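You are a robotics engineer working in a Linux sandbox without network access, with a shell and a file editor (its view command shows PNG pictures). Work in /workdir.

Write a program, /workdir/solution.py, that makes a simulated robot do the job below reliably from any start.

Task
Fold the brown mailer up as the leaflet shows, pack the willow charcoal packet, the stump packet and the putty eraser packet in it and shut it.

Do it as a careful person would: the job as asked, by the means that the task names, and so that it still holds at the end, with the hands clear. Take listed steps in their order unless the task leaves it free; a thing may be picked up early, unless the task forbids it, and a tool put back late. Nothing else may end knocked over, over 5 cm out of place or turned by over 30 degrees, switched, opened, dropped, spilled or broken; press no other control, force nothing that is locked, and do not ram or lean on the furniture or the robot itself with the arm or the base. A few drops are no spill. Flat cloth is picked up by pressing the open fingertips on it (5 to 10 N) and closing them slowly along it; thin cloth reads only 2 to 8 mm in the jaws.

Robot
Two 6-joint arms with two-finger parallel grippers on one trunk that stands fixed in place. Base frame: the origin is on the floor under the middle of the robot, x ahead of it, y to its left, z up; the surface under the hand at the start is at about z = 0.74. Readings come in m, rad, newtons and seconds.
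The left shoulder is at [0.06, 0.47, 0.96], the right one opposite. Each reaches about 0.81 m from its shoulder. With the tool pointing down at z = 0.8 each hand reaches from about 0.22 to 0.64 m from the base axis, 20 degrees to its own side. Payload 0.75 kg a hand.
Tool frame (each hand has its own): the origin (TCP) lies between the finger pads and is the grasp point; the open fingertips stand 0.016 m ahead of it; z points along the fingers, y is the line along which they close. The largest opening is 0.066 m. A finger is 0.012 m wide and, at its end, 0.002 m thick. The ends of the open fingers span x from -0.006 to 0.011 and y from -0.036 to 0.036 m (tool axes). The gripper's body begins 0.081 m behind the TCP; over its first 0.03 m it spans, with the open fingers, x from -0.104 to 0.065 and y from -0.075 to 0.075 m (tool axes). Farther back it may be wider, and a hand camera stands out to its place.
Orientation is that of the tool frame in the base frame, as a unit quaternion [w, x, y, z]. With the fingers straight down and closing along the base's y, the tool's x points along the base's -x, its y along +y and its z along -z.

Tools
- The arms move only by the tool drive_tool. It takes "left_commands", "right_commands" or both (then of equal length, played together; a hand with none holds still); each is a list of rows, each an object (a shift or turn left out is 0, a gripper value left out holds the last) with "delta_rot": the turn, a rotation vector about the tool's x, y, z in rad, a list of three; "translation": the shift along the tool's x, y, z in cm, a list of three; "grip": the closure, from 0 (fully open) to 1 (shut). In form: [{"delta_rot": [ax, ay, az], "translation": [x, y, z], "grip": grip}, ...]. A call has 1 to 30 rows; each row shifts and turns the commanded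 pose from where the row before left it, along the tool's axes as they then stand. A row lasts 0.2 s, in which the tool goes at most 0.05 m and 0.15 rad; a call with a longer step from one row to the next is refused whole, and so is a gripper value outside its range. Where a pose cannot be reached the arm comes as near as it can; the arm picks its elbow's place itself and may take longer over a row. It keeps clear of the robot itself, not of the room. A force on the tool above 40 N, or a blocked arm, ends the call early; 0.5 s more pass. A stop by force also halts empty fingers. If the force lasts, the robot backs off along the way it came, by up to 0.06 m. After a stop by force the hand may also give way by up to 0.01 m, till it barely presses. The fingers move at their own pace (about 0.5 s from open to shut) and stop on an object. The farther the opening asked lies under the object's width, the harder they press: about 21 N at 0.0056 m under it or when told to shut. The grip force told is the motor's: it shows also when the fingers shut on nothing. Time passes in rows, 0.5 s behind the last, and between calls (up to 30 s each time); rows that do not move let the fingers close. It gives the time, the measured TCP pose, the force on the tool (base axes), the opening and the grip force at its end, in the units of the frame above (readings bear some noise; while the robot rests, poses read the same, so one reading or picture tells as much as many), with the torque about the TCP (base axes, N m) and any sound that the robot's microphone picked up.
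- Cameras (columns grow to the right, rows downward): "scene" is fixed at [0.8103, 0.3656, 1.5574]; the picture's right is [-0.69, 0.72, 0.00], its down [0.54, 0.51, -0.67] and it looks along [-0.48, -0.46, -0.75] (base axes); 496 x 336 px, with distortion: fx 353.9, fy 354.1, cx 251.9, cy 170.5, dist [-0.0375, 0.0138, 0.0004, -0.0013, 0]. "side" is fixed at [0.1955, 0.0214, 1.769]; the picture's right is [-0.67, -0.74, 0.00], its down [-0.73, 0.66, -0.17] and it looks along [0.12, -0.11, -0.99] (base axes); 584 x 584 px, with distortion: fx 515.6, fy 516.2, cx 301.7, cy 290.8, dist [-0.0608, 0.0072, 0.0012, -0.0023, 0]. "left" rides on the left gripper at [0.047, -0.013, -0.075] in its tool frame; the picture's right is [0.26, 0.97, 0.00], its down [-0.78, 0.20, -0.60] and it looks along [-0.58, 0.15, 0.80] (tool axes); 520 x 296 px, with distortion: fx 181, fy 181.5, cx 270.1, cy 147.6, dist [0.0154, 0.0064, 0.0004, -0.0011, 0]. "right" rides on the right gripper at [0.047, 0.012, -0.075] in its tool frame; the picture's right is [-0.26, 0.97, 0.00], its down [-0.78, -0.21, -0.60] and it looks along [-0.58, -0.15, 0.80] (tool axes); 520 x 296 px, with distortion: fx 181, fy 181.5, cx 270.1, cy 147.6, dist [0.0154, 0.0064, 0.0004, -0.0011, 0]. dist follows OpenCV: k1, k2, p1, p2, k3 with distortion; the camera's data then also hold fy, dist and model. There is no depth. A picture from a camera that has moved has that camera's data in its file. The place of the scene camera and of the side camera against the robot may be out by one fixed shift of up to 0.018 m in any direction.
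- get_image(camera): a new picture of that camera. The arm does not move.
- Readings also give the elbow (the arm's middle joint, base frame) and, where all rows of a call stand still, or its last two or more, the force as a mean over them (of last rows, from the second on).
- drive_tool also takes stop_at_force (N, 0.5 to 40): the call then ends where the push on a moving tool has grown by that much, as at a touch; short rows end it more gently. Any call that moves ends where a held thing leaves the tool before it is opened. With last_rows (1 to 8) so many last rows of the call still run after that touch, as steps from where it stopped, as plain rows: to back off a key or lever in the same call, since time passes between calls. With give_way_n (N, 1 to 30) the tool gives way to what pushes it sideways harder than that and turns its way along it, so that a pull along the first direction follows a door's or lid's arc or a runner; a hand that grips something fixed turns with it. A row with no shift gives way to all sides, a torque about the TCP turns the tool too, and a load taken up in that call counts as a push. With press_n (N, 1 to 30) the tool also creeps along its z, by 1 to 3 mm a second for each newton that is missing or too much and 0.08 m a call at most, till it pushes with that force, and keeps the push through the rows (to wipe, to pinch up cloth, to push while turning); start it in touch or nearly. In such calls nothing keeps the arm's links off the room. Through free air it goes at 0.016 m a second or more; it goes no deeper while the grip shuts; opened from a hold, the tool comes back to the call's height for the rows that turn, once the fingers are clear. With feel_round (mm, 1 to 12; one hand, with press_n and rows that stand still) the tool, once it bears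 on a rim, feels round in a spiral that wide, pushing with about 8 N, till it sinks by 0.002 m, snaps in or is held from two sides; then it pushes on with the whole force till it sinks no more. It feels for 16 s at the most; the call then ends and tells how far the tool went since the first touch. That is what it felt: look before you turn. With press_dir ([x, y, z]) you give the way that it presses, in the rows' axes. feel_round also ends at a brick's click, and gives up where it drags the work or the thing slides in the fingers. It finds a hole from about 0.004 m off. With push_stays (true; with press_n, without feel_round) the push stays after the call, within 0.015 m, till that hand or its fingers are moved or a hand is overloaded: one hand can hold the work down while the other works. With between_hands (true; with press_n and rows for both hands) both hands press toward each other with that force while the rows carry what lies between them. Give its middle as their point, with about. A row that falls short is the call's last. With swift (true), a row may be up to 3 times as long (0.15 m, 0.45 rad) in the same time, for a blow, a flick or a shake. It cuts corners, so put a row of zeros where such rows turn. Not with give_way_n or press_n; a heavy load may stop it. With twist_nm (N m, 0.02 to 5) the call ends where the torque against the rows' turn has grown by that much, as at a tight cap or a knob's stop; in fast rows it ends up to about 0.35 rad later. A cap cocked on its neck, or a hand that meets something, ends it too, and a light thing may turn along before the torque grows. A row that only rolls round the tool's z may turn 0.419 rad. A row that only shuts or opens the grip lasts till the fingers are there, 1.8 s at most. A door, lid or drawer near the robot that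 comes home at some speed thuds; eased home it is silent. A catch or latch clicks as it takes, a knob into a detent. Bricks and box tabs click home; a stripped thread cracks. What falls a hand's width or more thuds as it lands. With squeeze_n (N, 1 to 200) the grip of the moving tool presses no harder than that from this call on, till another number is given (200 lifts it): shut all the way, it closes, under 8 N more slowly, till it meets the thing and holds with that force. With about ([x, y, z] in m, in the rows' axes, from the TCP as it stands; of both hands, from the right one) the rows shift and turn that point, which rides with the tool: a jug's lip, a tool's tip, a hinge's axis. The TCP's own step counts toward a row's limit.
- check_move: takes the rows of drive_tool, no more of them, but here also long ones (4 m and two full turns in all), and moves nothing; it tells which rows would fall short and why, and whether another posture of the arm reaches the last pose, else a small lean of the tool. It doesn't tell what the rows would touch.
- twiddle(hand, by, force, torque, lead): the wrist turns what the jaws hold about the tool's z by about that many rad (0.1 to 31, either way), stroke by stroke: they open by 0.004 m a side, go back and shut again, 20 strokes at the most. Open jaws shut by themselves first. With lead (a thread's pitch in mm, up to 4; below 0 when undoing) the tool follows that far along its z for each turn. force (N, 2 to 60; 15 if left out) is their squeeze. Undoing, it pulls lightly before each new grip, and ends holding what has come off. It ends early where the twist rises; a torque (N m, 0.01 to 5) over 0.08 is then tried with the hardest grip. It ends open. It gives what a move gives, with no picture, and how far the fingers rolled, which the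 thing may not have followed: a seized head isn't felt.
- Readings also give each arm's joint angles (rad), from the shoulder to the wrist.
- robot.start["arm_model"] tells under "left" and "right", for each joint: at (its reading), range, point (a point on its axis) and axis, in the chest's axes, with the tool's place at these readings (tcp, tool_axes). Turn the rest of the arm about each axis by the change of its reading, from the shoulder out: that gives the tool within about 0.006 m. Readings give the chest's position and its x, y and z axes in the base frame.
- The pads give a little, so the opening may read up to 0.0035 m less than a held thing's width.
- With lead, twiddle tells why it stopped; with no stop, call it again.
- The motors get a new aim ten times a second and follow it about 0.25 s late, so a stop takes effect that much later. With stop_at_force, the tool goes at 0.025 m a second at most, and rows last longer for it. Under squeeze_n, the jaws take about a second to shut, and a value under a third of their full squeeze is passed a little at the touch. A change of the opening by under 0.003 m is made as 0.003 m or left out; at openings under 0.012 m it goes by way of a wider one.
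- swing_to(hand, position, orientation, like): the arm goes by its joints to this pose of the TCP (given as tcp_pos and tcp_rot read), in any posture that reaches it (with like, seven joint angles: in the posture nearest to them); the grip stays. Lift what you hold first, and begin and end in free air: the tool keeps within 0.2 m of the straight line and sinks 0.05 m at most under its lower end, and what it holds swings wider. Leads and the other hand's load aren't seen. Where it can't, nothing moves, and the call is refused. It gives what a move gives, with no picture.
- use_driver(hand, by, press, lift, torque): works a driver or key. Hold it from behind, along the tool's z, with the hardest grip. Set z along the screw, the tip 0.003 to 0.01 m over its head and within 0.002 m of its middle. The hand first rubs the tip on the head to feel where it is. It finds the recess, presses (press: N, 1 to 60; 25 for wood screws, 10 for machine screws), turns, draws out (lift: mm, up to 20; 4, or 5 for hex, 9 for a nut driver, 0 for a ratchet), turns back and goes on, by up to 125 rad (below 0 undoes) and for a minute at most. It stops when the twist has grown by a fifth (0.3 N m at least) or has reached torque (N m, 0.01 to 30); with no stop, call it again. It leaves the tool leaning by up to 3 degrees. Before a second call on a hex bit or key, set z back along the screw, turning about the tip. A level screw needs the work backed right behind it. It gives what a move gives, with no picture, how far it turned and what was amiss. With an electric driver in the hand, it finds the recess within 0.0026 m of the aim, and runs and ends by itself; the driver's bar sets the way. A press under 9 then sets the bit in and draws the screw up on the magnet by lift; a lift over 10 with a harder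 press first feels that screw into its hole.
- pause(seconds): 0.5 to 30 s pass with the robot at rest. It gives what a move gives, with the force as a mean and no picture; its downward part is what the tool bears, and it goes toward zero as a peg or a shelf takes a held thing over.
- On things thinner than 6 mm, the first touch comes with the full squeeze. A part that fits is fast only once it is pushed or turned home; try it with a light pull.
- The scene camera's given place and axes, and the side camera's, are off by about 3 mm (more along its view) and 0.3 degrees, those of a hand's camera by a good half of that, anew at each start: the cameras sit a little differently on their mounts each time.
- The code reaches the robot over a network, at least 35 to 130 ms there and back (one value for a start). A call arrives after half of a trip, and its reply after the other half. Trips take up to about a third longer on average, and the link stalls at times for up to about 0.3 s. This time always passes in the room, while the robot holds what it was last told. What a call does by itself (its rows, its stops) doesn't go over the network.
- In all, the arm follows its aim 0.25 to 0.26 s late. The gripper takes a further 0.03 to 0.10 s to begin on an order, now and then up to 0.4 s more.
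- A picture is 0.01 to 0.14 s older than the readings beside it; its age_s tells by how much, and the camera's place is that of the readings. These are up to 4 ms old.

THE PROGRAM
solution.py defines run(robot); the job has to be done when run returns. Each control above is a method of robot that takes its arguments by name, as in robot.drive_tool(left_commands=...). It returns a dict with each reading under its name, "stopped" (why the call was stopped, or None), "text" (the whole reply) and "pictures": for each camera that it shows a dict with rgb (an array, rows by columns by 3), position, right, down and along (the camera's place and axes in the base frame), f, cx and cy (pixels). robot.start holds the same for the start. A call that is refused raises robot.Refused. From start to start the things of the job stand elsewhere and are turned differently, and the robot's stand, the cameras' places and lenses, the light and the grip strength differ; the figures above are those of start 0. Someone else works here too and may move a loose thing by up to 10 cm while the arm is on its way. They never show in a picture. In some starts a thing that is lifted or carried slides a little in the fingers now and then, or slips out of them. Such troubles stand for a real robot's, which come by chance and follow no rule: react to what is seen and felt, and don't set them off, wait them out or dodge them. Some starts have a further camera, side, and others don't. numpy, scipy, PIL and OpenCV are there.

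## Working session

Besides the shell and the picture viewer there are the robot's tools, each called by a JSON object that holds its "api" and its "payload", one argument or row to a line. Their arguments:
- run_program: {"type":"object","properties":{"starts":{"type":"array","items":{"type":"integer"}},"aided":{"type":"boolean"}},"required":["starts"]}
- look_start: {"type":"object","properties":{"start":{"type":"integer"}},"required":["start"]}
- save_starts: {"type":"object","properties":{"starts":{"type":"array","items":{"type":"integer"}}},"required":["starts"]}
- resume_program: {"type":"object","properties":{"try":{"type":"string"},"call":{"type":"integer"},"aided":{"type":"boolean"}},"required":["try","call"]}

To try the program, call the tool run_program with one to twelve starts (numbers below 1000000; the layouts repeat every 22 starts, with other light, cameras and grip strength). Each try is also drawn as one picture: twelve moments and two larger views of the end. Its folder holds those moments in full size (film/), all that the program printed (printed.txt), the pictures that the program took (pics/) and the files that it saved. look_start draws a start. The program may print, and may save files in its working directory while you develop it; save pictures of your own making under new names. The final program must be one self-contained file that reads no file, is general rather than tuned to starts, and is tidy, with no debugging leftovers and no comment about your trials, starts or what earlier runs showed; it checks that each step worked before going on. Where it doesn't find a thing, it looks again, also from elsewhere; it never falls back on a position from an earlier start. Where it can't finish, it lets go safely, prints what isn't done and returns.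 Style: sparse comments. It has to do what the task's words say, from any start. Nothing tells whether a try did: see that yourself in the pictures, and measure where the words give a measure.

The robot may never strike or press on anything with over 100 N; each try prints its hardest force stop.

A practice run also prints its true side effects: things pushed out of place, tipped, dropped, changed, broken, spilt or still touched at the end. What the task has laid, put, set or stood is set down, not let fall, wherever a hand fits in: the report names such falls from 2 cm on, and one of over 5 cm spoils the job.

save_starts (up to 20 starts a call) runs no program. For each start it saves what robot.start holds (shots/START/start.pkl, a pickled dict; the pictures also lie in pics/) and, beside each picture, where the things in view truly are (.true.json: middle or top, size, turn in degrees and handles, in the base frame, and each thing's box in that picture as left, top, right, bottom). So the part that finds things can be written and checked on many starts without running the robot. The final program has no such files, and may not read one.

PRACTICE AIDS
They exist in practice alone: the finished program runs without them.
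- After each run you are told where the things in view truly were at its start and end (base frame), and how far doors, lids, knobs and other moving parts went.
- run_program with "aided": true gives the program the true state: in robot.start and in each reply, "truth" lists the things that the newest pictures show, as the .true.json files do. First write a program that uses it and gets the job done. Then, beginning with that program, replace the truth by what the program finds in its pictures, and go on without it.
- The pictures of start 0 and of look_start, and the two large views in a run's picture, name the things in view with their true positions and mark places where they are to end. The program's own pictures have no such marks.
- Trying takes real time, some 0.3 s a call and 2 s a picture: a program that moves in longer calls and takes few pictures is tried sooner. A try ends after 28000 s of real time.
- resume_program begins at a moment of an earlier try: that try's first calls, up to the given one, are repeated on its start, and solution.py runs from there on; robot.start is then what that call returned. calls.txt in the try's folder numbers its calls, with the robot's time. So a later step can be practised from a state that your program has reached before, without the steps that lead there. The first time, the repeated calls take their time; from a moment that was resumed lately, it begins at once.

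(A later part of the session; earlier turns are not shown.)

```bash
cd /workdir && cat src/steps.py
```

```text
from model import *

# How each hand is held for a step: azimuth, tilt and roll as for the left side of the blank;
# for "roll" the roll, skew and place along the wall; for a hold the tilt and roll.
ATTITUDE = {
    "left": {"front ear": (-90, 45, 90), "back ear": (-75, 55, 90), "side": (-90, 42, -90), "roll": (90, 13, 0),
             "front": (40, 180), "lid": (65, 180), "tuck": (70, 180), "wing": (30, 0)},
    "right": {"front ear": (-100, 35, 60), "back ear": (-75, 55, 90), "side": (-90, 42, -90), "roll": (90, 15, 1),
              "front": (42, 0), "back": (70, 0), "lid": (70, 180), "tuck": (70, 180), "wing": (32, 0)},
}
HOLDS = {"front": (-98, 37, 40), "back": (95.5, 70, 85), "lid": (172, 50, 100), "tuck": (254, 40, 60), "wing": (165, 111, 45)}
# Place (u, v), skew and roll of the grip on an ear, with its wall flat and with its wall raised.
LOW_GRIP = {"back": (80, 113, 25, -90), "front": (78, 113, 10, -90)}
HIGH_GRIP = {"back": (87, 108, 39, 90), "front": (87, 108, 42, -90)}
CREASING = 30


def latched(side):
    angles = {"outer": 90, "top": 94, "inner": 85, "front ear": 89, "back ear": 89}
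    return {"front": 90, "back": 90, **{f"{side} {panel}": angle for panel, angle in angles.items()}}


class Steps:
    """The moves that fold and pack the mailer, each from where the model has it."""

    fixed, watcher = frozenset(), None

    def note(self, *a, **k): pass
    tips = tab = tuck = note

    def expect(self, angles):
        self.box = self.box.folded(angles)

    def rise(self, arm, height=120, back=0):
        p, R = arm.aim()
        p = p - R[:, 2] * back
        arm.move((p, R), (np.r_[p[:2], max(p[2], TABLE + height)], R))

    def lift(self, holder, height):
        p, R = holder.aim()
        holder.move((p + UP * (height - holder.raised), R), step=6)
        holder.raised = height

    def clasp(self, arm, panel):
        if not 0.7 < arm.width < 10:
            raise Trouble(f"the {arm.name} hand did not get hold of the {panel}")
        arm.holds, arm.raised = panel, 0

    def drag(self, shift):
        """Slides the flat blank with both fingertips on its base."""
        arm, box = self.left, self.box
        p, R = box.at(-20, 40), box.lean(0, 0)
        depth = 3 * arm.softness(p)
        self.travel(arm, (p + UP * 70, R), OPEN)
        arm.move((p + UP * 12, R))
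        arm.anchor()
        arm.move((p - UP * depth, R), step=3)
        arm.move((p - UP * depth + shift, R), step=10)
        self.box = box.moved(box.place + 0.7 * shift)
        self.rise(arm)

    def pinch_ear(self, wall, tilt=2.4):
        """Starts the fold of a left ear that lies flat: one fingertip at its edge, the other on top, just past its crease."""
        arm, box = self.left, self.box
        R, inward = box.lean(-90, tilt, -90), -box.axes[:, 1]
        p = box.at(76 if wall == "back" else -76, 107.5)
        depth = 2.6 * arm.softness(p)
        self.travel(arm, (p + UP * 50, R), 58)
        arm.pressing = True
        arm.move((p + UP * 25, R), (p + UP * 8, R), step=9)
        arm.anchor()
        arm.move((p + UP * 0.3, R), step=3)
        p[2] = arm.now()[0][2] - depth
        arm.move((p, R), step=3)
        arm.jaws(0, squeeze=7, rows=1)
        self.tips("squeezed")
        width, tip = arm.width, np.r_[arm.now()[0][:2], p[2] + 1] + toward(R, inward) * arm.width / 2

        def turned(a, lift=0):
            R = box.lean(-90, -a, -90)
            return tip + UP * lift - toward(R, inward) * width / 2, R

        top = max(a for a in range(25, 56, 5) if a == 25 or arm.solve(*turned(a))[1] > 3)
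        arm.play([turned(a) for a in (*np.arange(1 - tilt, 4), 6, *range(10, top + 1, 5))])
        self.tips("turned")
        arm.pressing = False
        arm.play([turned(top, depth + 1), turned(top - 2, depth + 6)], [0, OPEN])
        arm.move(turned(top - 8, depth + 16), turned(15, 50), turned(10, 85), step=15)
        self.expect({f"left {wall} ear": spring_back(top + 6)})

    def on_ear(self, wall, angle, ear_angle, u, v, skew, roll):
        R, t = self.box.folded({wall: angle, f"left {wall} ear": ear_angle}).frame(f"left {wall} ear")
        g = 1 if wall == "back" else -1
        return R @ [g * u, v, 0] + t, R @ lean(-90 - g * skew, 90, roll)

    def take_ear(self, wall, angle=45, grip=None):
        """Takes the wall's left ear by its faces, which brings it to angle."""
        arm, ear = self.left, f"left {wall} ear"
        p, R = self.on_ear(wall, self.box.angles[wall], angle, *(grip or LOW_GRIP[wall]))
        astride = p + toward(R, UP) * 36 * sin(self.box.angles[ear] - angle)
        astride[2] = max(astride[2], TABLE + 10.5)
        self.travel(arm, (astride - R[:, 2] * 60 + UP * 15, R), 22)
        arm.move((astride - R[:, 2] * 42, R))
        arm.anchor()
        arm.move((astride, R), step=8)
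        self.tips("astride")
        arm.jaws(0, rows=1)
        arm.move((p, R), step=3)
        self.clasp(arm, ear)
        self.expect({ear: angle})
        self.note("ear held")

    def drop_ear(self):
        arm = self.left
        arm.jaws(30, rows=1)
        ear, arm.holds, (p, R) = arm.holds, None, arm.aim()
        p = p - toward(R, UP) * 5
        arm.move((p - R[:, 2] * 40, R), (p - R[:, 2] * 60 + self.box.axes[:, 1] * 50 + UP * 30, R))
        self.expect({ear: 25})

    def raise_wall(self, wall):
        """Turns the wall part of the way up by the ear that the left hand holds."""
        top = 84 if wall == "back" else 46
        way = np.r_[np.linspace(0, top, 13)[1:], np.linspace(top, spring_back(top), 7)[1:]]
        self.left.move(*[self.on_ear(wall, a, 45, *LOW_GRIP[wall]) for a in way], step=15)
        self.expect({wall: spring_back(top - 6)})
        self.drop_ear()

    def fold_wall(self, wall, dwell=0):
        """Lays the wall right over by its left ear, so that it springs back to upright."""
        arm, ear, grip = self.left, f"left {wall} ear", HIGH_GRIP[wall]

        def bent(a):
            return np.interp(a, [0, 30, 60, 100, 155], [50, 40, 30, 0, -30])

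        def grasp(a):
            p, R = self.on_ear(wall, a, bent(a), *grip)
            return p - UP * np.interp(a, [30, 90], [0, 1.5]), R

        start = self.box.angles[wall]
        self.take_ear(wall, bent(start), grip)
        arm.move(*[grasp(a) for a in np.linspace(start, 152, 24)[1:]], step=15)
        arm.wait(dwell)
        self.note("over")
        arm.move(*[grasp(a) for a in np.linspace(152, 90, 11)[1:]], step=15)
        arm.jaws(30, rows=1)
        arm.holds, (p, R) = None, arm.aim()
        arm.move((p - R[:, 2] * 40, R), (p - R[:, 2] * 60 + self.box.axes[:, 1] * 76, R))
        self.expect({wall: 86 if dwell else 73, ear: 3, f"right {wall} ear": -6})

    def hold(self, arm, panel):
        """Takes a panel by its faces: the front wall from above, any other from the side."""
        box, kind = self.box.folded({"front": 92}) if "front" in self.fixed else self.box, panel.split()[-1]
        (tilt, roll), (u, v, depth), (R, t) = ATTITUDE[arm.name][kind], HOLDS[kind], box.frame(panel)
        p, R = R @ [u, v * arm.side, 0] + t, R @ ry(np.sign(u) * np.pi / 2) @ lean(-90 * arm.side, tilt, roll * arm.side)
        self.travel(arm, (p - R[:, 2] * (depth + 20) + UP * 50, R), 44)
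        arm.move((p - R[:, 2] * depth, R))
        arm.anchor()
        arm.move((p, R), step=15)
        arm.jaws(0, rows=4)
        self.clasp(arm, panel)
        self.watcher = None

    def let_go(self, arm):
        arm.jaws(36)
        (p, R), depth = arm.aim(), HOLDS[arm.holds.split()[-1]][2]
        arm.holds = None
        arm.move((p - R[:, 2] * depth, R), (p - R[:, 2] * (depth + 20) + UP * 50, R))

    def carry(self, arm, angle=None, place=None):
        """Slides the box over the table, or turns the held panel, with the arm that holds it."""
        box, panel, (p, R), way = self.box, arm.holds, arm.aim(), []
        p, arm.raised = p - UP * arm.raised, 0
        R0, t0 = box.frame(panel)
        new = np.r_[box.place if place is None else place, box.angles[panel] if angle is None else angle]
        for *place, angle in np.linspace(np.r_[box.place, box.angles[panel]], new, 9)[1:]:
            self.box = box.moved(place).folded({panel: angle})
            R1, t1 = self.box.frame(panel)
            way.append((R1 @ R0.T @ (p - t0) + t1, R1 @ R0.T @ R))
        arm.move(*way, step=10)

    def sweep_ear(self, arm, wall, dwell=CREASING):
        box, s = self.box, arm.side
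        panel, g = f"{arm.name} {wall} ear", 1 if wall == "back" else -1
        R = box.lean(*ATTITUDE[arm.name][wall + " ear"], side=s)

        def push(a):
            return box.folded({panel: a}).on(panel, g * np.interp(a, [50, 95], [80, 66]), s * 122, -4), R

        p = push(-25)[0]
        away, clear = box.axes @ [0, s * 70, 45], box.axes @ [0, s * 100, 85]
        self.travel(arm, (p + clear, R), 0)
        arm.move((p + away, R), (p + away / 4, R))
        arm.anchor()
        arm.move((p, R), *[push(a) for a in range(-12, 154, 11)], step=8)
        arm.settle(3, 1)
        arm.wait(dwell)
        self.note("ear")
        p = push(125)[0]
        arm.move(push(139), (p, R), (p + UP * 60, R), step=7)
        arm.move((p + clear + UP * 25, R))
        self.expect({panel: 86})

    def raise_side(self, arm):
        """The other hand lifts the box, so that a finger gets under the side's free edge and can turn it up."""
        box, s = self.box, arm.side
        inward, R = box.axes @ [0, -s, 0], box.lean(*ATTITUDE[arm.name]["side"], side=s)

        def hook(a, ahead=2.0):
            m = box.folded({arm.name + " outer": a})
            tip = m.on(arm.name + " inner", -25, s * 220, -1.4) + R[:, 2] * 22
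            if a + box.angles[arm.name + " top"] + box.angles[arm.name + " inner"] > 48:
                tip = m.on(arm.name + " inner", -25, s * 198, -1.4)
            return tip + inward * ahead + toward(R, inward) * 22 + UP * max(0, TABLE + 7 - tip[2]), R

        p = hook(0, -34)[0]
        self.travel(arm, (p + UP * 110, R), 44)
        self.lift(arm.other, 26)
        arm.move((p + UP * 14, R))
        arm.anchor()
        arm.move((p, R), step=5)
        self.tips("before", arm)
        arm.move(hook(0), hook(10), step=6)
        self.lift(arm.other, 0)
        arm.move(*[hook(a) for a in np.linspace(12, 96, 22)], step=10)
        self.note("side up")
        arm.move(*[hook(a) for a in range(88, 39, -8)], step=15)
        self.rise(arm, back=50)
        self.expect({arm.name + " outer": 42})

    def roll_side(self, arm):
        """One finger pushes the inner wall over and down, the other comes down outside, and the jaws close."""
        box, s = self.box, arm.side
        inward = box.axes @ [0, -s, 0]
        roll, skew, u = ATTITUDE[arm.name]["roll"]
        R, panels = box.lean(-90, 0, roll, skew, side=s), [f"{arm.name} {panel}" for panel in ("outer", "top", "inner")]
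        start, top, slope = box.angles[panels[0]], box.angles[panels[1]], sum(box.angles[panel] for panel in panels)

        def inner(p, opening=48):
            return p - toward(R, inward) * opening / 2, R

        def behind(a, slope, v, h):
            return box.folded(dict(zip(panels, (a, top, slope - a - top)))).on(panels[2], u, s * v, -h)

        if slope - start < 45:
            way = [inner(behind(a, slope + a - start, 200, 10)) for a in np.linspace(start, 84, 8)]
            p = way[0][0] - inward * 34
            self.travel(arm, (p + UP * 70, R), 48)
            arm.move((p, R))
            arm.anchor()
            arm.move(*way, step=10)
            arm.move(*[inner(box.at(u, s * (85 + 39 * cos(a)), 65 + 37 * sin(a))) for a in range(100, 181, 10)], step=6)
        else:
            way = [inner(behind(a, b, 194, 0), 64) for a, b in np.linspace((start, min(slope, 200)), (90, 200), 10)]
            p = way[0][0] - inward * 12 + UP * 18
            self.travel(arm, (p + UP * 50, R), 64)
            arm.move((p, R))
            arm.anchor()
            arm.move(*way, step=6)
            self.tab("astride", arm)
            arm.move(inner(box.at(u, s * 46, 34)), step=5, opening=48)
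            self.tab("up", arm)
        self.expect(dict(zip(panels, (55, 60, 20))))
        arm.move(inner(box.at(u, s * 46, 20)), inner(box.at(u, s * 46, 10)), step=6)
        self.tab("down", arm)
        arm.settle(3.5, 1)
        self.tab("down", arm)
        gaps = np.arange(44, 15, -4)
        arm.play([inner(box.at(u, s * (92 - w), 10), w) for w in gaps], gaps, squeeze_n=15)
        p = box.at(u, s * 85.5, 10)
        arm.move((p, R), step=1, opening=0)
        arm.jaws(0, squeeze=21)
        self.expect(latched(arm.name))
        self.tab("shut", arm)
        arm.jaws(0, squeeze=6, rows=1)
        arm.move(*[(p, box.lean(-90, -tilt, roll, skew, side=s)) for tilt in (3, 6, 9, 9)])
        self.tab("tilted", arm)
        arm.jaws(24, rows=1)
        self.tab("open", arm)
        strip = box.at(u, s * 84.5, 66)
        arm.move((p - R[:, 2] * 40, R), (strip + UP * 26, R))
        arm.move((strip + UP * 10, R), step=5, opening=5)
        arm.anchor()
        arm.pressing = True
        arm.move((strip - UP * (6 + 1.8 * arm.softness(p)), R), step=3)
        self.tab("pressed", arm)
        arm.pressing = False
        self.rise(arm, back=70)

    def bend_lid(self):
        """Bends the lid back, to make room for the hand."""
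        arm, box = self.right, self.box
        R = box.lean(30, 40)

        def push(a):
            return box.folded({"lid": a}).on("lid", 190, -48, 3), R

        p = push(20)[0]
        self.travel(arm, (p - R[:, 2] * 70, R), 0)
        arm.move((p, R))
        arm.anchor()
        arm.move(*[push(a) for a in range(10, -86, -5)], step=12)
        self.note("lid back")
        arm.move(*[push(a) for a in range(-75, -14, 10)], (p - R[:, 2] * 70, R), step=15)
        self.expect({"lid": -40})

    def pick(self, p, R, width):
        arm = self.right
        arm.anchor()
        arm.move((p, R), step=6)
        arm.settle(3, 1)
        arm.jaws(0, squeeze=8, rows=1)
        if abs(arm.width - width) > 5:
            raise Trouble("the packet is not in the jaws as it should be")

    def set_down(self, p, R, aside=np.zeros(3)):
        """Lowers the packet to p; down to the height of the walls it keeps aside by that much."""
        arm = self.right
        over = np.r_[p[:2], TABLE + 100] + aside
        self.tips("carried", arm)
        arm.move((over, R), (over - UP * 5, R))
        arm.anchor()
        arm.move((over - UP * 38, R), (p + UP * 8, R), (p, R), step=6)
        arm.settle(2)
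        self.tips("down", arm)
        arm.jaws(arm.width + 8, rows=2)
        arm.load = arm.load[:0]
        arm.move((p + UP * 22, R), (over + UP * 20, R), step=12)

    def put(self, level, tilt):
        arm, box = self.right, self.box
        R = box.lean(90, tilt, 180)
        self.travel(arm, (box.at(-15, -170, 115), R))
        self.set_down(box.at(-3, 2, level + 7), R, box.axes @ [6, -10, 0])
        arm.move((box.at(-15, -150, 135), R))

    def bend(self, arm, panel, angle):
        """Creases the tuck or a wing by its faces, while the other hand holds the lid."""
        self.hold(arm, panel)
        self.carry(arm, angle)
        self.tuck("over")
        self.carry(arm, spring_back(angle))
        self.let_go(arm)

    def hold_lid(self, arm):
        """Takes the lid from the side, or by its tuck where the wing is in the way."""
        self.hold(arm, "lid" if self.box.angles[arm.name + " wing"] < 15 else "tuck")
        arm.holds = "lid"

    def tip_lid(self):
        """Bends the lid so far forward that it stays upright when let go."""
        self.carry(self.left, 30)
        self.left.wait(5)
        self.tuck("tipped")
        self.carry(self.left, 6)
        self.let_go(self.left)

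    def fold_wing(self, arm):
        """One finger sweeps the wing round while the other passes behind the lid."""
        box, s = self.box, arm.side
        panel, (tilt, roll), F = arm.name + " wing", ATTITUDE[arm.name]["lid"], box.frame("lid")[0]
        R, forward = F @ ry(np.pi / 2) @ lean(-90 * s, tilt, roll * s), F[:, 2]

        def push(a):
            give = 10 * cos(min(a, 110)) * forward - 9 * s * sin(a) * F[:, 1]
            return box.folded({panel: a}).on(panel, 172, s * 117, -3) + give - forward * 30, R

        p = push(0)[0] - forward * 25
        self.travel(arm, (p - R[:, 2] * 60 + UP * 50, R), 60)
        arm.move((p - R[:, 2] * 40, R), (p, R))
        arm.anchor()
        arm.move(*[push(a) for a in range(0, 148, 7)], step=8)
        arm.wait(12)
        self.note("wing")
        p = push(90)[0] + F[:, 1] * s * 40
        arm.move(push(125), push(110), (p, R), (p - R[:, 2] * 40 + UP * 50, R), step=12)
        self.expect({panel: 90})

    def cage(self, lid, tuck, opening, depth=4):
        """The left hand's pose with one fingertip on the tuck and the other behind the lid."""
        R = self.box.lean(-90, 0, 0, max(lid - 28, -16))
        tip = self.box.folded({"lid": lid, "tuck": tuck}).on("tuck", 257, 25, depth)
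        return tip + toward(R, self.box.axes[:, 0]) * opening / 2, R

    def fold_tuck(self):
        """One finger sweeps the tuck over and down, the other comes down behind the lid."""
        arm, lid, tuck = self.left, self.box.angles["lid"], self.box.angles["tuck"]
        p, R = self.cage(lid, tuck, 60, -30)
        self.travel(arm, (p + UP * 40, turn(np.radians(-15) * self.box.axes[:, 0]) @ R), 60)
        arm.move((p, R))
        arm.anchor()
        arm.move(self.cage(lid, tuck, 60), step=8)
        gaps = np.repeat([56, 52, 48, 44, 40], 2)
        arm.play([self.cage(lid, a, w) for a, w in zip(np.linspace(tuck, 125, 11)[1:], gaps)], gaps)
        self.expect({"tuck": 125})
        arm.holds, arm.raised = "lid", 0
        self.tuck("caged")

    def shut_lid(self):
        """Lowers the lid between the jaws till the tuck is inside the front wall, then presses it home."""
        arm = self.left
        arm.move(*[self.cage(a, 125, 40) for a in np.linspace(self.box.angles["lid"], 57, 9)], step=10)
        self.tuck("tuck in")
        box, back = self.box, self.box.axes[:, 0]

        def press(a, w):
            R = box.lean(-90, 0, 0, np.interp(a, [60, 88], [29, -10]))
            return box.folded({"lid": a}).on("lid", 173, 25, -1.4) - toward(R, back) * w / 2, R

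        arm.pressing = True
        angles = np.arange(60, 99, 2)
        gaps = np.interp(angles, [70, 80], [40, 56])
        arm.play([press(a, w) for a, w in zip(angles, gaps)], gaps)
        self.tuck("pressed")
        arm.pressing, arm.holds = False, None
        self.rise(arm, 170)
        self.expect({"lid": 90, "tuck": 90, "right wing": 100})

    def press_lid(self):
        arm, box = self.left, self.box
        R = box.lean(-90, 15)
        way = [(box.folded({"lid": a}).on("lid", 190, 20, -1.4), R) for a in np.arange(box.angles["lid"] - 20, 99, 3)]
        self.travel(arm, (way[0][0] + UP * 50, R), 0)
        arm.move(way[0])
        arm.anchor()
        arm.play(way)
        self.rise(arm, 170)
        self.expect({"lid": 90})
```

```bash
cd /workdir && cat src/core.py
```

```text
from contextlib import suppress
from functools import partial

import cv2
import numpy as np
from scipy.ndimage import gaussian_filter, map_coordinates
from scipy.optimize import least_squares, minimize
from scipy.spatial import ConvexHull, cKDTree
from scipy.spatial.transform import Rotation

# Lengths are in mm, angles in degrees, except joint angles (rad).
TABLE = 740.0
UP = np.array([0.0, 0.0, 1.0])
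OPEN = 66.0
FINGERTIP = np.array([4.0, 0.0, 16.0])
UPPER_ARM, ELBOW_SKEW, FOREARM, HAND = 305.85, 0.19595, 300.0, 199.7
FLANGE = np.array([[0.0, 0, 1], [0, 1, 0], [-1, 0, 0]])


class Trouble(Exception):
    pass


def turn(vector):
    return Rotation.from_rotvec(vector).as_matrix()


def turn_of(matrix):
    return Rotation.from_matrix(matrix).as_rotvec()


def spin(axis, angle):
    c, s, i, j = np.cos(angle), np.sin(angle), (axis + 1) % 3, (axis + 2) % 3
    R = np.zeros(np.shape(angle) + (3, 3))
    R[..., axis, axis], R[..., i, i], R[..., j, j], R[..., j, i], R[..., i, j] = 1, c, c, s, -s
    return R


rx, ry, rz = (partial(spin, axis) for axis in range(3))


def cos(degrees):
    return np.cos(np.radians(degrees))


def sin(degrees):
    return np.sin(np.radians(degrees))


def wrap(degrees, period=360):
    return (degrees + period / 2) % period - period / 2


def length(vectors):
    return np.linalg.norm(vectors, axis=-1)


def apply(R, vectors):
    return (R @ vectors[..., None])[..., 0]


def grid(*axes):
    return np.stack(np.meshgrid(*axes, indexing="ij"), -1).reshape(-1, len(axes))


def block(*spans, step=25):
    return grid(*[np.linspace(a, b, 2 + int((b - a) / step)) for a, b in spans])


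def cuboid(size, place, level):
    """The corners of a block at place (x, y, yaw) that lies level mm over the table."""
    return grid(*np.outer(size, [-0.5, 0.5])) @ rz(-np.radians(place[2])) + [place[0], place[1], TABLE + level + size[2] / 2]


def lean(azimuth, tilt, roll=0, skew=0):
    """Fingers tilted from straight down toward azimuth, and by skew to its left; roll 0 has the camera below."""
    azimuth, tilt, roll, skew = np.radians([azimuth, tilt, roll, skew])
    return rz(azimuth) @ ry(-tilt) @ rx(skew) @ np.diag([-1.0, 1, -1]) @ rz(roll)


def toward(R, way):
    """The unit vector along the jaws' line that points most nearly along way."""
    return R[:, 1] * np.sign(R[:, 1] @ way)


def fingers(opening):
    """Points on the two fingers, in the tool's axes from the point between the fingertips."""
    sections = ((0, -7, 7, 0, 2), (25, -14, 14, 2, 14), (50, -21, 20, 3, 28), (75, -28, 27, 5, 30))
    return [np.array([(x, s * (opening / 2 + y), -back) for back, x0, x1, y0, y1 in sections
                      for x in (x0, x1) for y in (y0, y1)]) for s in (1, -1)]


class Arm:
    """One arm, with its calibration. A pose is the point between the fingertips and the tool's orientation."""

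    def __init__(self, robot, name):
        self.robot, self.name, self.other = robot, name, None
        self.side = s = 1 if name == "left" else -1
        self.shoulder = np.array([60.0, 470.0 * s, 960.0])
        self.body = [block((-39, 21), (-75, 75), (-130, -97)), block((-36, 28), (-36, 36), (-230, -130), step=40),
                     block((-114, -59), (-25, 25), (-165, -100)), block((26, 61), (-13 * s - 18, -13 * s + 18), (-118, -88))]
        self.offsets, self.shift, self.mount = np.zeros(6), np.zeros(3), np.zeros(6)
        self.opening, self.holds, self.raised, self.clicks = OPEN, None, 0, 0
        self.heading, self.pressing, self.load, self.greys = np.zeros(6), False, np.zeros((0, 3)), []
        self.read(robot.start)
        self.sync()

    def read(self, reply):
        j, s = reply[self.name + "_joint angles"], -self.side
        self.q = np.array([s * j[0], j[1], j[3], s * j[4], j[5], s * j[6]])
        self.rounding = 1000 * np.array(reply[self.name + "_tcp_pos"]) - self.forward(self.q)[0]
        self.width = 1000 * reply[self.name + "_gripper_width"]

    def call(self, control, **arguments):
        try:
            reply = getattr(self.robot, control)(**arguments)
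        except self.robot.Refused as refusal:
            raise Trouble(f"{control} was refused: {refusal}")
        if "left_tcp_pos" in reply:
            self.read(reply)
            self.other.read(reply)
        self.clicks += "click" in reply["text"]
        return reply

    def sync(self):
        self.q_aim, self.bias = self.q.copy(), np.zeros(6)
        self.q_sent = self.q + self.lag(self.q)

    def anchor(self):
        """After a move through free air: takes up what is left between the hand and its aim."""
        self.q_aim, self.bias = self.q.copy(), self.q_sent - self.q - self.lag(self.q)

    def links(self, q):
        """The elbow, the wrist and the tool's orientation."""
        q = np.asarray(q).T
        upper = rz(q[0]) @ ry(q[1])
        fore = upper @ ry(q[2] - np.pi / 2)
        elbow = self.shoulder + upper @ ry(ELBOW_SKEW)[:, 2] * UPPER_ARM
        return elbow, elbow + fore[..., 0] * FOREARM, fore @ rx(q[3]) @ ry(q[4]) @ rx(q[5]) @ FLANGE

    def hand(self, opening):
        return np.vstack([*self.body, *fingers(opening), self.load])

    def cloud(self, q, opening):
        """Points on the hand and along the forearm, and how far the arm stands out round each."""
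        (p, R), (elbow, wrist, _), hand = self.pose(q), self.links(q + self.offsets), self.hand(opening)
        forearm = np.linspace(elbow, wrist, 7, axis=-2) + self.shift
        points = np.concatenate([hand @ np.swapaxes(R, -1, -2) + p[..., None, :], forearm], -2)
        return points, np.r_[np.zeros(len(hand)), np.full(7, 38)]

    def forward(self, q):
        _, wrist, R = self.links(q)
        return wrist + R[..., 2] * HAND, R

    def pose(self, q):
        p, R = self.forward(q + self.offsets)
        return p + self.shift + R @ FINGERTIP, R

    def now(self):
        p, R = self.pose(self.q)
        return p + self.rounding, R

    def aim(self):
        return self.pose(self.q_aim)

    def solve(self, p, R):
        """The joints for these poses, and how far they are inside the arm's limits."""
        w = p - self.shift - R @ (FINGERTIP + UP * HAND) - self.shoulder
        span = length(w)
        d = np.clip(span, 10, 605)
        q0 = np.arctan2(w[..., 1], w[..., 0])
        q1 = np.arccos(w[..., 2] / span) - ELBOW_SKEW - np.arccos((UPPER_ARM ** 2 + d * d - FOREARM ** 2) / (2 * UPPER_ARM * d))
        q2 = np.pi + ELBOW_SKEW - np.arccos((UPPER_ARM ** 2 + FOREARM ** 2 - d * d) / (2 * UPPER_ARM * FOREARM))
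        M = ry(np.pi / 2 - q1 - q2) @ rz(-q0) @ R @ FLANGE.T
        q = np.stack([q0, q1, q2, np.arctan2(M[..., 1, 0], -M[..., 2, 0]), np.arccos(np.clip(M[..., 0, 0], -1, 1)),
                      np.arctan2(M[..., 0, 1], M[..., 0, 2])], -1) - self.offsets
        a = np.degrees(np.moveaxis(q, -1, 0))
        return q, np.min([599 - span, (span - 160) / 2, 3 * (69.3 - a[1]), 174 - abs(a[3]), a[4] - 7, 125 - a[4], 174 - abs(a[5])], 0)

    def joints(self, p, R):
        q, slack = self.solve(p, R)
        if slack < 0:
            raise Trouble(f"the {self.name} arm cannot reach {np.round(p)}")
        return q

    def softness(self, p):
        """By how far the hand has to aim into the table at p to press with about 5 N."""
        return (length((p - self.shoulder)[:2]) / 240) ** 2

    def lag(self, q):
        """What friction and sag take from each joint, by the way it last went."""
        elbow, wrist = UPPER_ARM * np.sin(q[1] + ELBOW_SKEW) / 1000, FOREARM * np.sin(q[1] + q[2]) / 1000
        rising = np.array([2, 0.5 - 31 * elbow, 11 - 52 * wrist, 4.5, 2.6, 1])
        falling = np.array([-2, -14.5 - 93 * elbow, 3 - 80 * wrist, -4.5, -7.3, -1])
        return (rising + falling + self.heading * (rising - falling)) / 2000

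    def rows(self, q, opening):
        """The rows that bring the joints to q: one, or up to four where one would be too long."""
        self.heading = np.clip(self.heading + (q - self.q_aim) / 0.001, -1, 1)
        if self.pressing:
            self.heading[1] = 1
        start, self.q_aim, self.q_sent = self.q_sent, q, q + self.lag(q) + self.bias
        for count in range(2, 6):
            p, R = self.forward(np.linspace(start, self.q_sent, count))
            back = np.swapaxes(R[:-1], 1, 2)
            shifts, turns = apply(back, np.diff(p, axis=0)), turn_of(back @ R[1:])
            if length(shifts).max() < 49 and length(turns).max() < 0.148:
                break
        rows = [{"translation": (shift / 10).tolist(), "delta_rot": twist.tolist()} for shift, twist in zip(shifts, turns)]
        if opening != self.opening:
            self.opening = opening
            rows[0]["grip"] = float(np.clip(1 - opening / OPEN, 0, 1))
        return rows

    def grips(self):
        return self.opening == 0 and bool(self.holds or len(self.load))

    def drive(self, joints, opening=None, **options):
        ahead, stops = list(zip(joints, np.broadcast_to(self.opening if opening is None else opening, len(joints)))), 0
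        while ahead:
            rows, sent = [], []
            while ahead and len(rows) < 27:
                sent.append(ahead.pop(0))
                rows += self.rows(*sent[-1])
            stop = self.call("drive_tool", **{self.name + "_commands": rows}, **options)["stopped"]
            (p, R), (p_aim, R_aim) = self.now(), self.aim()
            if stop or length(p - p_aim) > 25 or length(turn_of(R.T @ R_aim)) > 0.15:
                self.sync()
                # Card that the fingers only push or guide may well part from them.
                concerned = self.other if self.other.name + " hand" in str(stop) else self
                if "left the tool" not in str(stop) or concerned.grips() or stops > 2:
                    raise Trouble(f"the {self.name} arm was held up" + (f" ({stop})" if stop else ""))
                ahead, stops = sent[np.argmin([abs(q - self.q).max() for q, _ in sent]):] + ahead, stops + 1
                self.opening = self.width

    def play(self, poses, opening=None, **options):
        """One row for each pose."""
        joints = [self.joints(*pose) for pose in poses]
        if np.abs(np.diff([self.q_aim] + joints, axis=0)).max() > 0.7:
            raise Trouble(f"the {self.name} wrist would have to flip")
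        self.drive(joints, opening, **options)

    def move(self, *way, step=25.0, opening=None, **options):
        """Straight lines through the poses of way, at step mm a row."""
        (p0, R0), poses = self.aim(), []
        for p, R in way:
            twist = turn_of(R0.T @ R)
            n = int(max(1, np.ceil(length(p - p0) / step - 1e-3), np.ceil(length(twist) / 0.11)))
            poses += [(p0 + (p - p0) * k / n, R0 @ turn(twist * k / n)) for k in range(1, n + 1)]
            p0, R0 = p, R
        self.play(poses, opening, **options)

    def arc(self, way):
        """The rows that lead through the poses of way by the joints."""
        q0, joints = self.q_aim, []
        for pose in way:
            q = self.joints(*pose)
            p, R = self.forward(np.linspace(q0, q, 21))
            pace = max(length(np.diff(p, axis=0)).max() / 36, length(turn_of(np.swapaxes(R[:-1], 1, 2) @ R[1:])).max() / 0.125)
            joints += list(np.linspace(q0, q, 1 + int(np.ceil(max(20 * pace, np.abs(q - q0).max() / 0.25, 1))))[1:])
            q0 = q
        return np.array(joints)

    def jaws(self, opening, squeeze=200, rows=3):
        self.drive([self.q_aim] * rows, opening, squeeze_n=squeeze)

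    def settle(self, within=1.5, tries=2):
        """Takes out what friction has left between the hand and its aim."""
        q_aim = self.q_aim
        for _ in range(tries):
            if length(self.now()[0] - self.pose(q_aim)[0]) > within:
                self.anchor()
                self.drive([q_aim] * 2)

    def wait(self, seconds):
        for _ in range(int(np.ceil(seconds / 30))):
            self.call("pause", seconds=seconds / np.ceil(seconds / 30))
```

```bash
cd /workdir && for s in 114 115 116 117 118 119 120 121 122 123 124 125; do echo "== $s"; grep -E "TROUBLE|FINISHED|FAULT|stopped|Not done" runs/100_start$s/log.txt | cut -c1-220; done; cat dev/faulty.py
```

```text
== 114
FAULT ('rolling in the left', 'down')
TROUBLE #245 rolling in the left wall | Trouble('injected') ['action:325', 'at_side:294', 'roll_side:265', 'tab:124', 'fault:137']
TROUBLE #285 rolling in the left wall | Trouble('the right arm cannot reach [457.  86. 786.]') ['action:323', 'grip:201', 'hold:159', 'move:251', 'play:238', 'joints:183']
  call 354 ['stopped in row 8 (left hand): the force on the tool passed its limit at 40 N (the readings are from after the stop); the commanded pose is now the measured one']
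TROUBLE #354 rolling in the left wall | Trouble('the left arm was held up (stopped in row 8 (left hand): the force on the tool passed its limit at 40 N (the readings are from after the stop); the commanded pose is now th
FAULT ('lid panel', 'tipped')
TROUBLE #655 folding the lid panel | Trouble('injected') ['close:441', 'tip_lid:354', 'tuck:130', 'fault:137']
  call 682 ['stopped in row 5 (left hand): the held thing left the tool; the commanded pose is now the measured one']
FINISHED t1291
== 115
FAULT ('rolling in the right', 'down')
TROUBLE #332 rolling in the right wall | Trouble('injected') ['action:325', 'at_side:294', 'roll_side:265', 'tab:124', 'fault:137']
FAULT ('lid panel', 'caged')
TROUBLE #589 folding the lid panel | Trouble('injected') ['close:443', 'fold_tuck:397', 'tuck:130', 'fault:137']
FINISHED t1195
== 116
FAULT ('rolling in the left', 'down')
TROUBLE #227 rolling in the left wall | Trouble('injected') ['action:325', 'at_side:294', 'roll_side:265', 'tab:124', 'fault:137']
FAULT ('lid panel', 'tuck in')
TROUBLE #597 folding the lid panel | Trouble('injected') ['close:445', 'shut_lid:403', 'tuck:130', 'fault:137']
FINISHED t1185
== 117
FAULT ('rolling in the right', 'down')
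TROUBLE #341 rolling in the right wall | Trouble('injected') ['action:325', 'at_side:294', 'roll_side:265', 'tab:124', 'fault:137']
FAULT ('lid panel', 'tuck in')
TROUBLE #608 folding the lid panel | Trouble('injected') ['close:445', 'shut_lid:403', 'tuck:130', 'fault:137']
  call 612 ['stopped in row 2 (left hand): the force on the tool passed its limit at 40 N (the readings are from after the stop) (hand on the other arm); the commanded pose is now the measured one']
TROUBLE #613 folding the lid panel | Trouble('the left arm was held up (stopped in row 2 (left hand): the force on the tool passed its limit at 40 N (the readings are from after the stop) (hand on the other arm); the com
  call 619 ['stopped in row 2 (left hand): the force on the tool passed its limit at 40 N (the readings are from after the stop) (hand on the other arm); the commanded pose is now the measured one']
TROUBLE #620 folding the lid panel | Trouble('the left arm was held up (stopped in row 2 (left hand): the force on the tool passed its limit at 40 N (the readings are from after the stop) (hand on the other arm); the com
FINISHED t1203
== 118
FAULT ('left outer', 'side up')
TROUBLE #259 folding the left outer panel | Trouble('injected') ['start_side:297', 'at_side:294', 'raise_side:226', 'note:110', 'fault:137']
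FAULT ('lid panel', 'caged')
TROUBLE #611 folding the lid panel | Trouble('injected') ['close:443', 'fold_tuck:397', 'tuck:130', 'fault:137']
FINISHED t1196
== 119
FAULT ('left front ear', 'ear')
TROUBLE #195 folding the left front ear panel | Trouble('injected') ['first_ear:281', 'sweep_ear:198', 'note:110', 'fault:137']
FAULT ('lid panel', 'tuck in')
TROUBLE #605 folding the lid panel | Trouble('injected') ['close:445', 'shut_lid:403', 'tuck:130', 'fault:137']
  call 609 ['stopped in row 2 (left hand): the force on the tool passed its limit at 40 N (the readings are from after the stop) (hand on the other arm); the commanded pose is now the measured one']
TROUBLE #610 folding the lid panel | Trouble('the left arm was held up (stopped in row 2 (left hand): the force on the tool passed its limit at 40 N (the readings are from after the stop) (hand on the other arm); the com
FINISHED t1196
== 120
FAULT ('rolling in the left', 'shut')
TROUBLE #238 rolling in the left wall | Trouble('injected') ['action:325', 'at_side:294', 'roll_side:274', 'tab:124', 'fault:137']
FAULT ('right wing', 'wing')
TROUBLE #585 folding the right wing panel | Trouble('injected') ['wing:435', 'fold_wing:374', 'note:110', 'fault:137']
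FINISHED t1191
== 121
FAULT ('rolling in the right', 'shut')
TROUBLE #352 rolling in the right wall | Trouble('injected') ['action:325', 'at_side:294', 'roll_side:274', 'tab:124', 'fault:137']
FINISHED t1185
== 122
  call 424 ['stopped in row 6 (right hand): the held thing left the tool; the commanded pose is now the measured one']
TROUBLE #424 packing the putty eraser packet | Trouble('the right arm was held up (stopped in row 6 (right hand): the held thing left the tool; the commanded pose is now the measured one)') ['<lambda>:406', 'transfer:394
  call 433 ['stopped in row 2 (right hand): the force on the tool passed its limit at 44 N (the readings are from after the stop); the commanded pose is now the measured one']
FINISHED t1135
== 123
  call 269 ['stopped in row 4 (left hand): the held thing left the tool; the commanded pose is now the measured one']
FINISHED t1174
== 124
  call 261 ['stopped in row 7 (left hand): the force on the tool passed its limit at 40 N (the readings are from after the stop); the commanded pose is now the measured one']
TROUBLE #261 rolling in the left wall | Trouble('the left arm was held up (stopped in row 7 (left hand): the force on the tool passed its limit at 40 N (the readings are from after the stop); the commanded pose is now th
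FINISHED t1178
== 125
FINISHED t1171
import sys,os; sys.path.insert(0,'/workdir/dev')
from harness import *
FAULTS={114:[('rolling in the left','down'),('lid panel','tipped')],115:[('rolling in the right','down'),('lid panel','caged')],116:[('rolling in the left','down'),('lid panel','tuck in')],117:[('rolling in the right','down'),('lid panel','tuck in')],
 118:[('left outer','side up'),('lid panel','caged')],119:[('left front ear','ear'),('lid panel','tuck in')],120:[('rolling in the left','shut'),('right wing','wing')],121:[('rolling in the right','shut')]}
@guarded
def run(robot):
    J=begin(robot,check=False)
    if 'start' in os.getcwd(): J.faults=FAULTS.get(int(os.getcwd().split('start')[-1].split('/')[0]),())
    parts(J)
```

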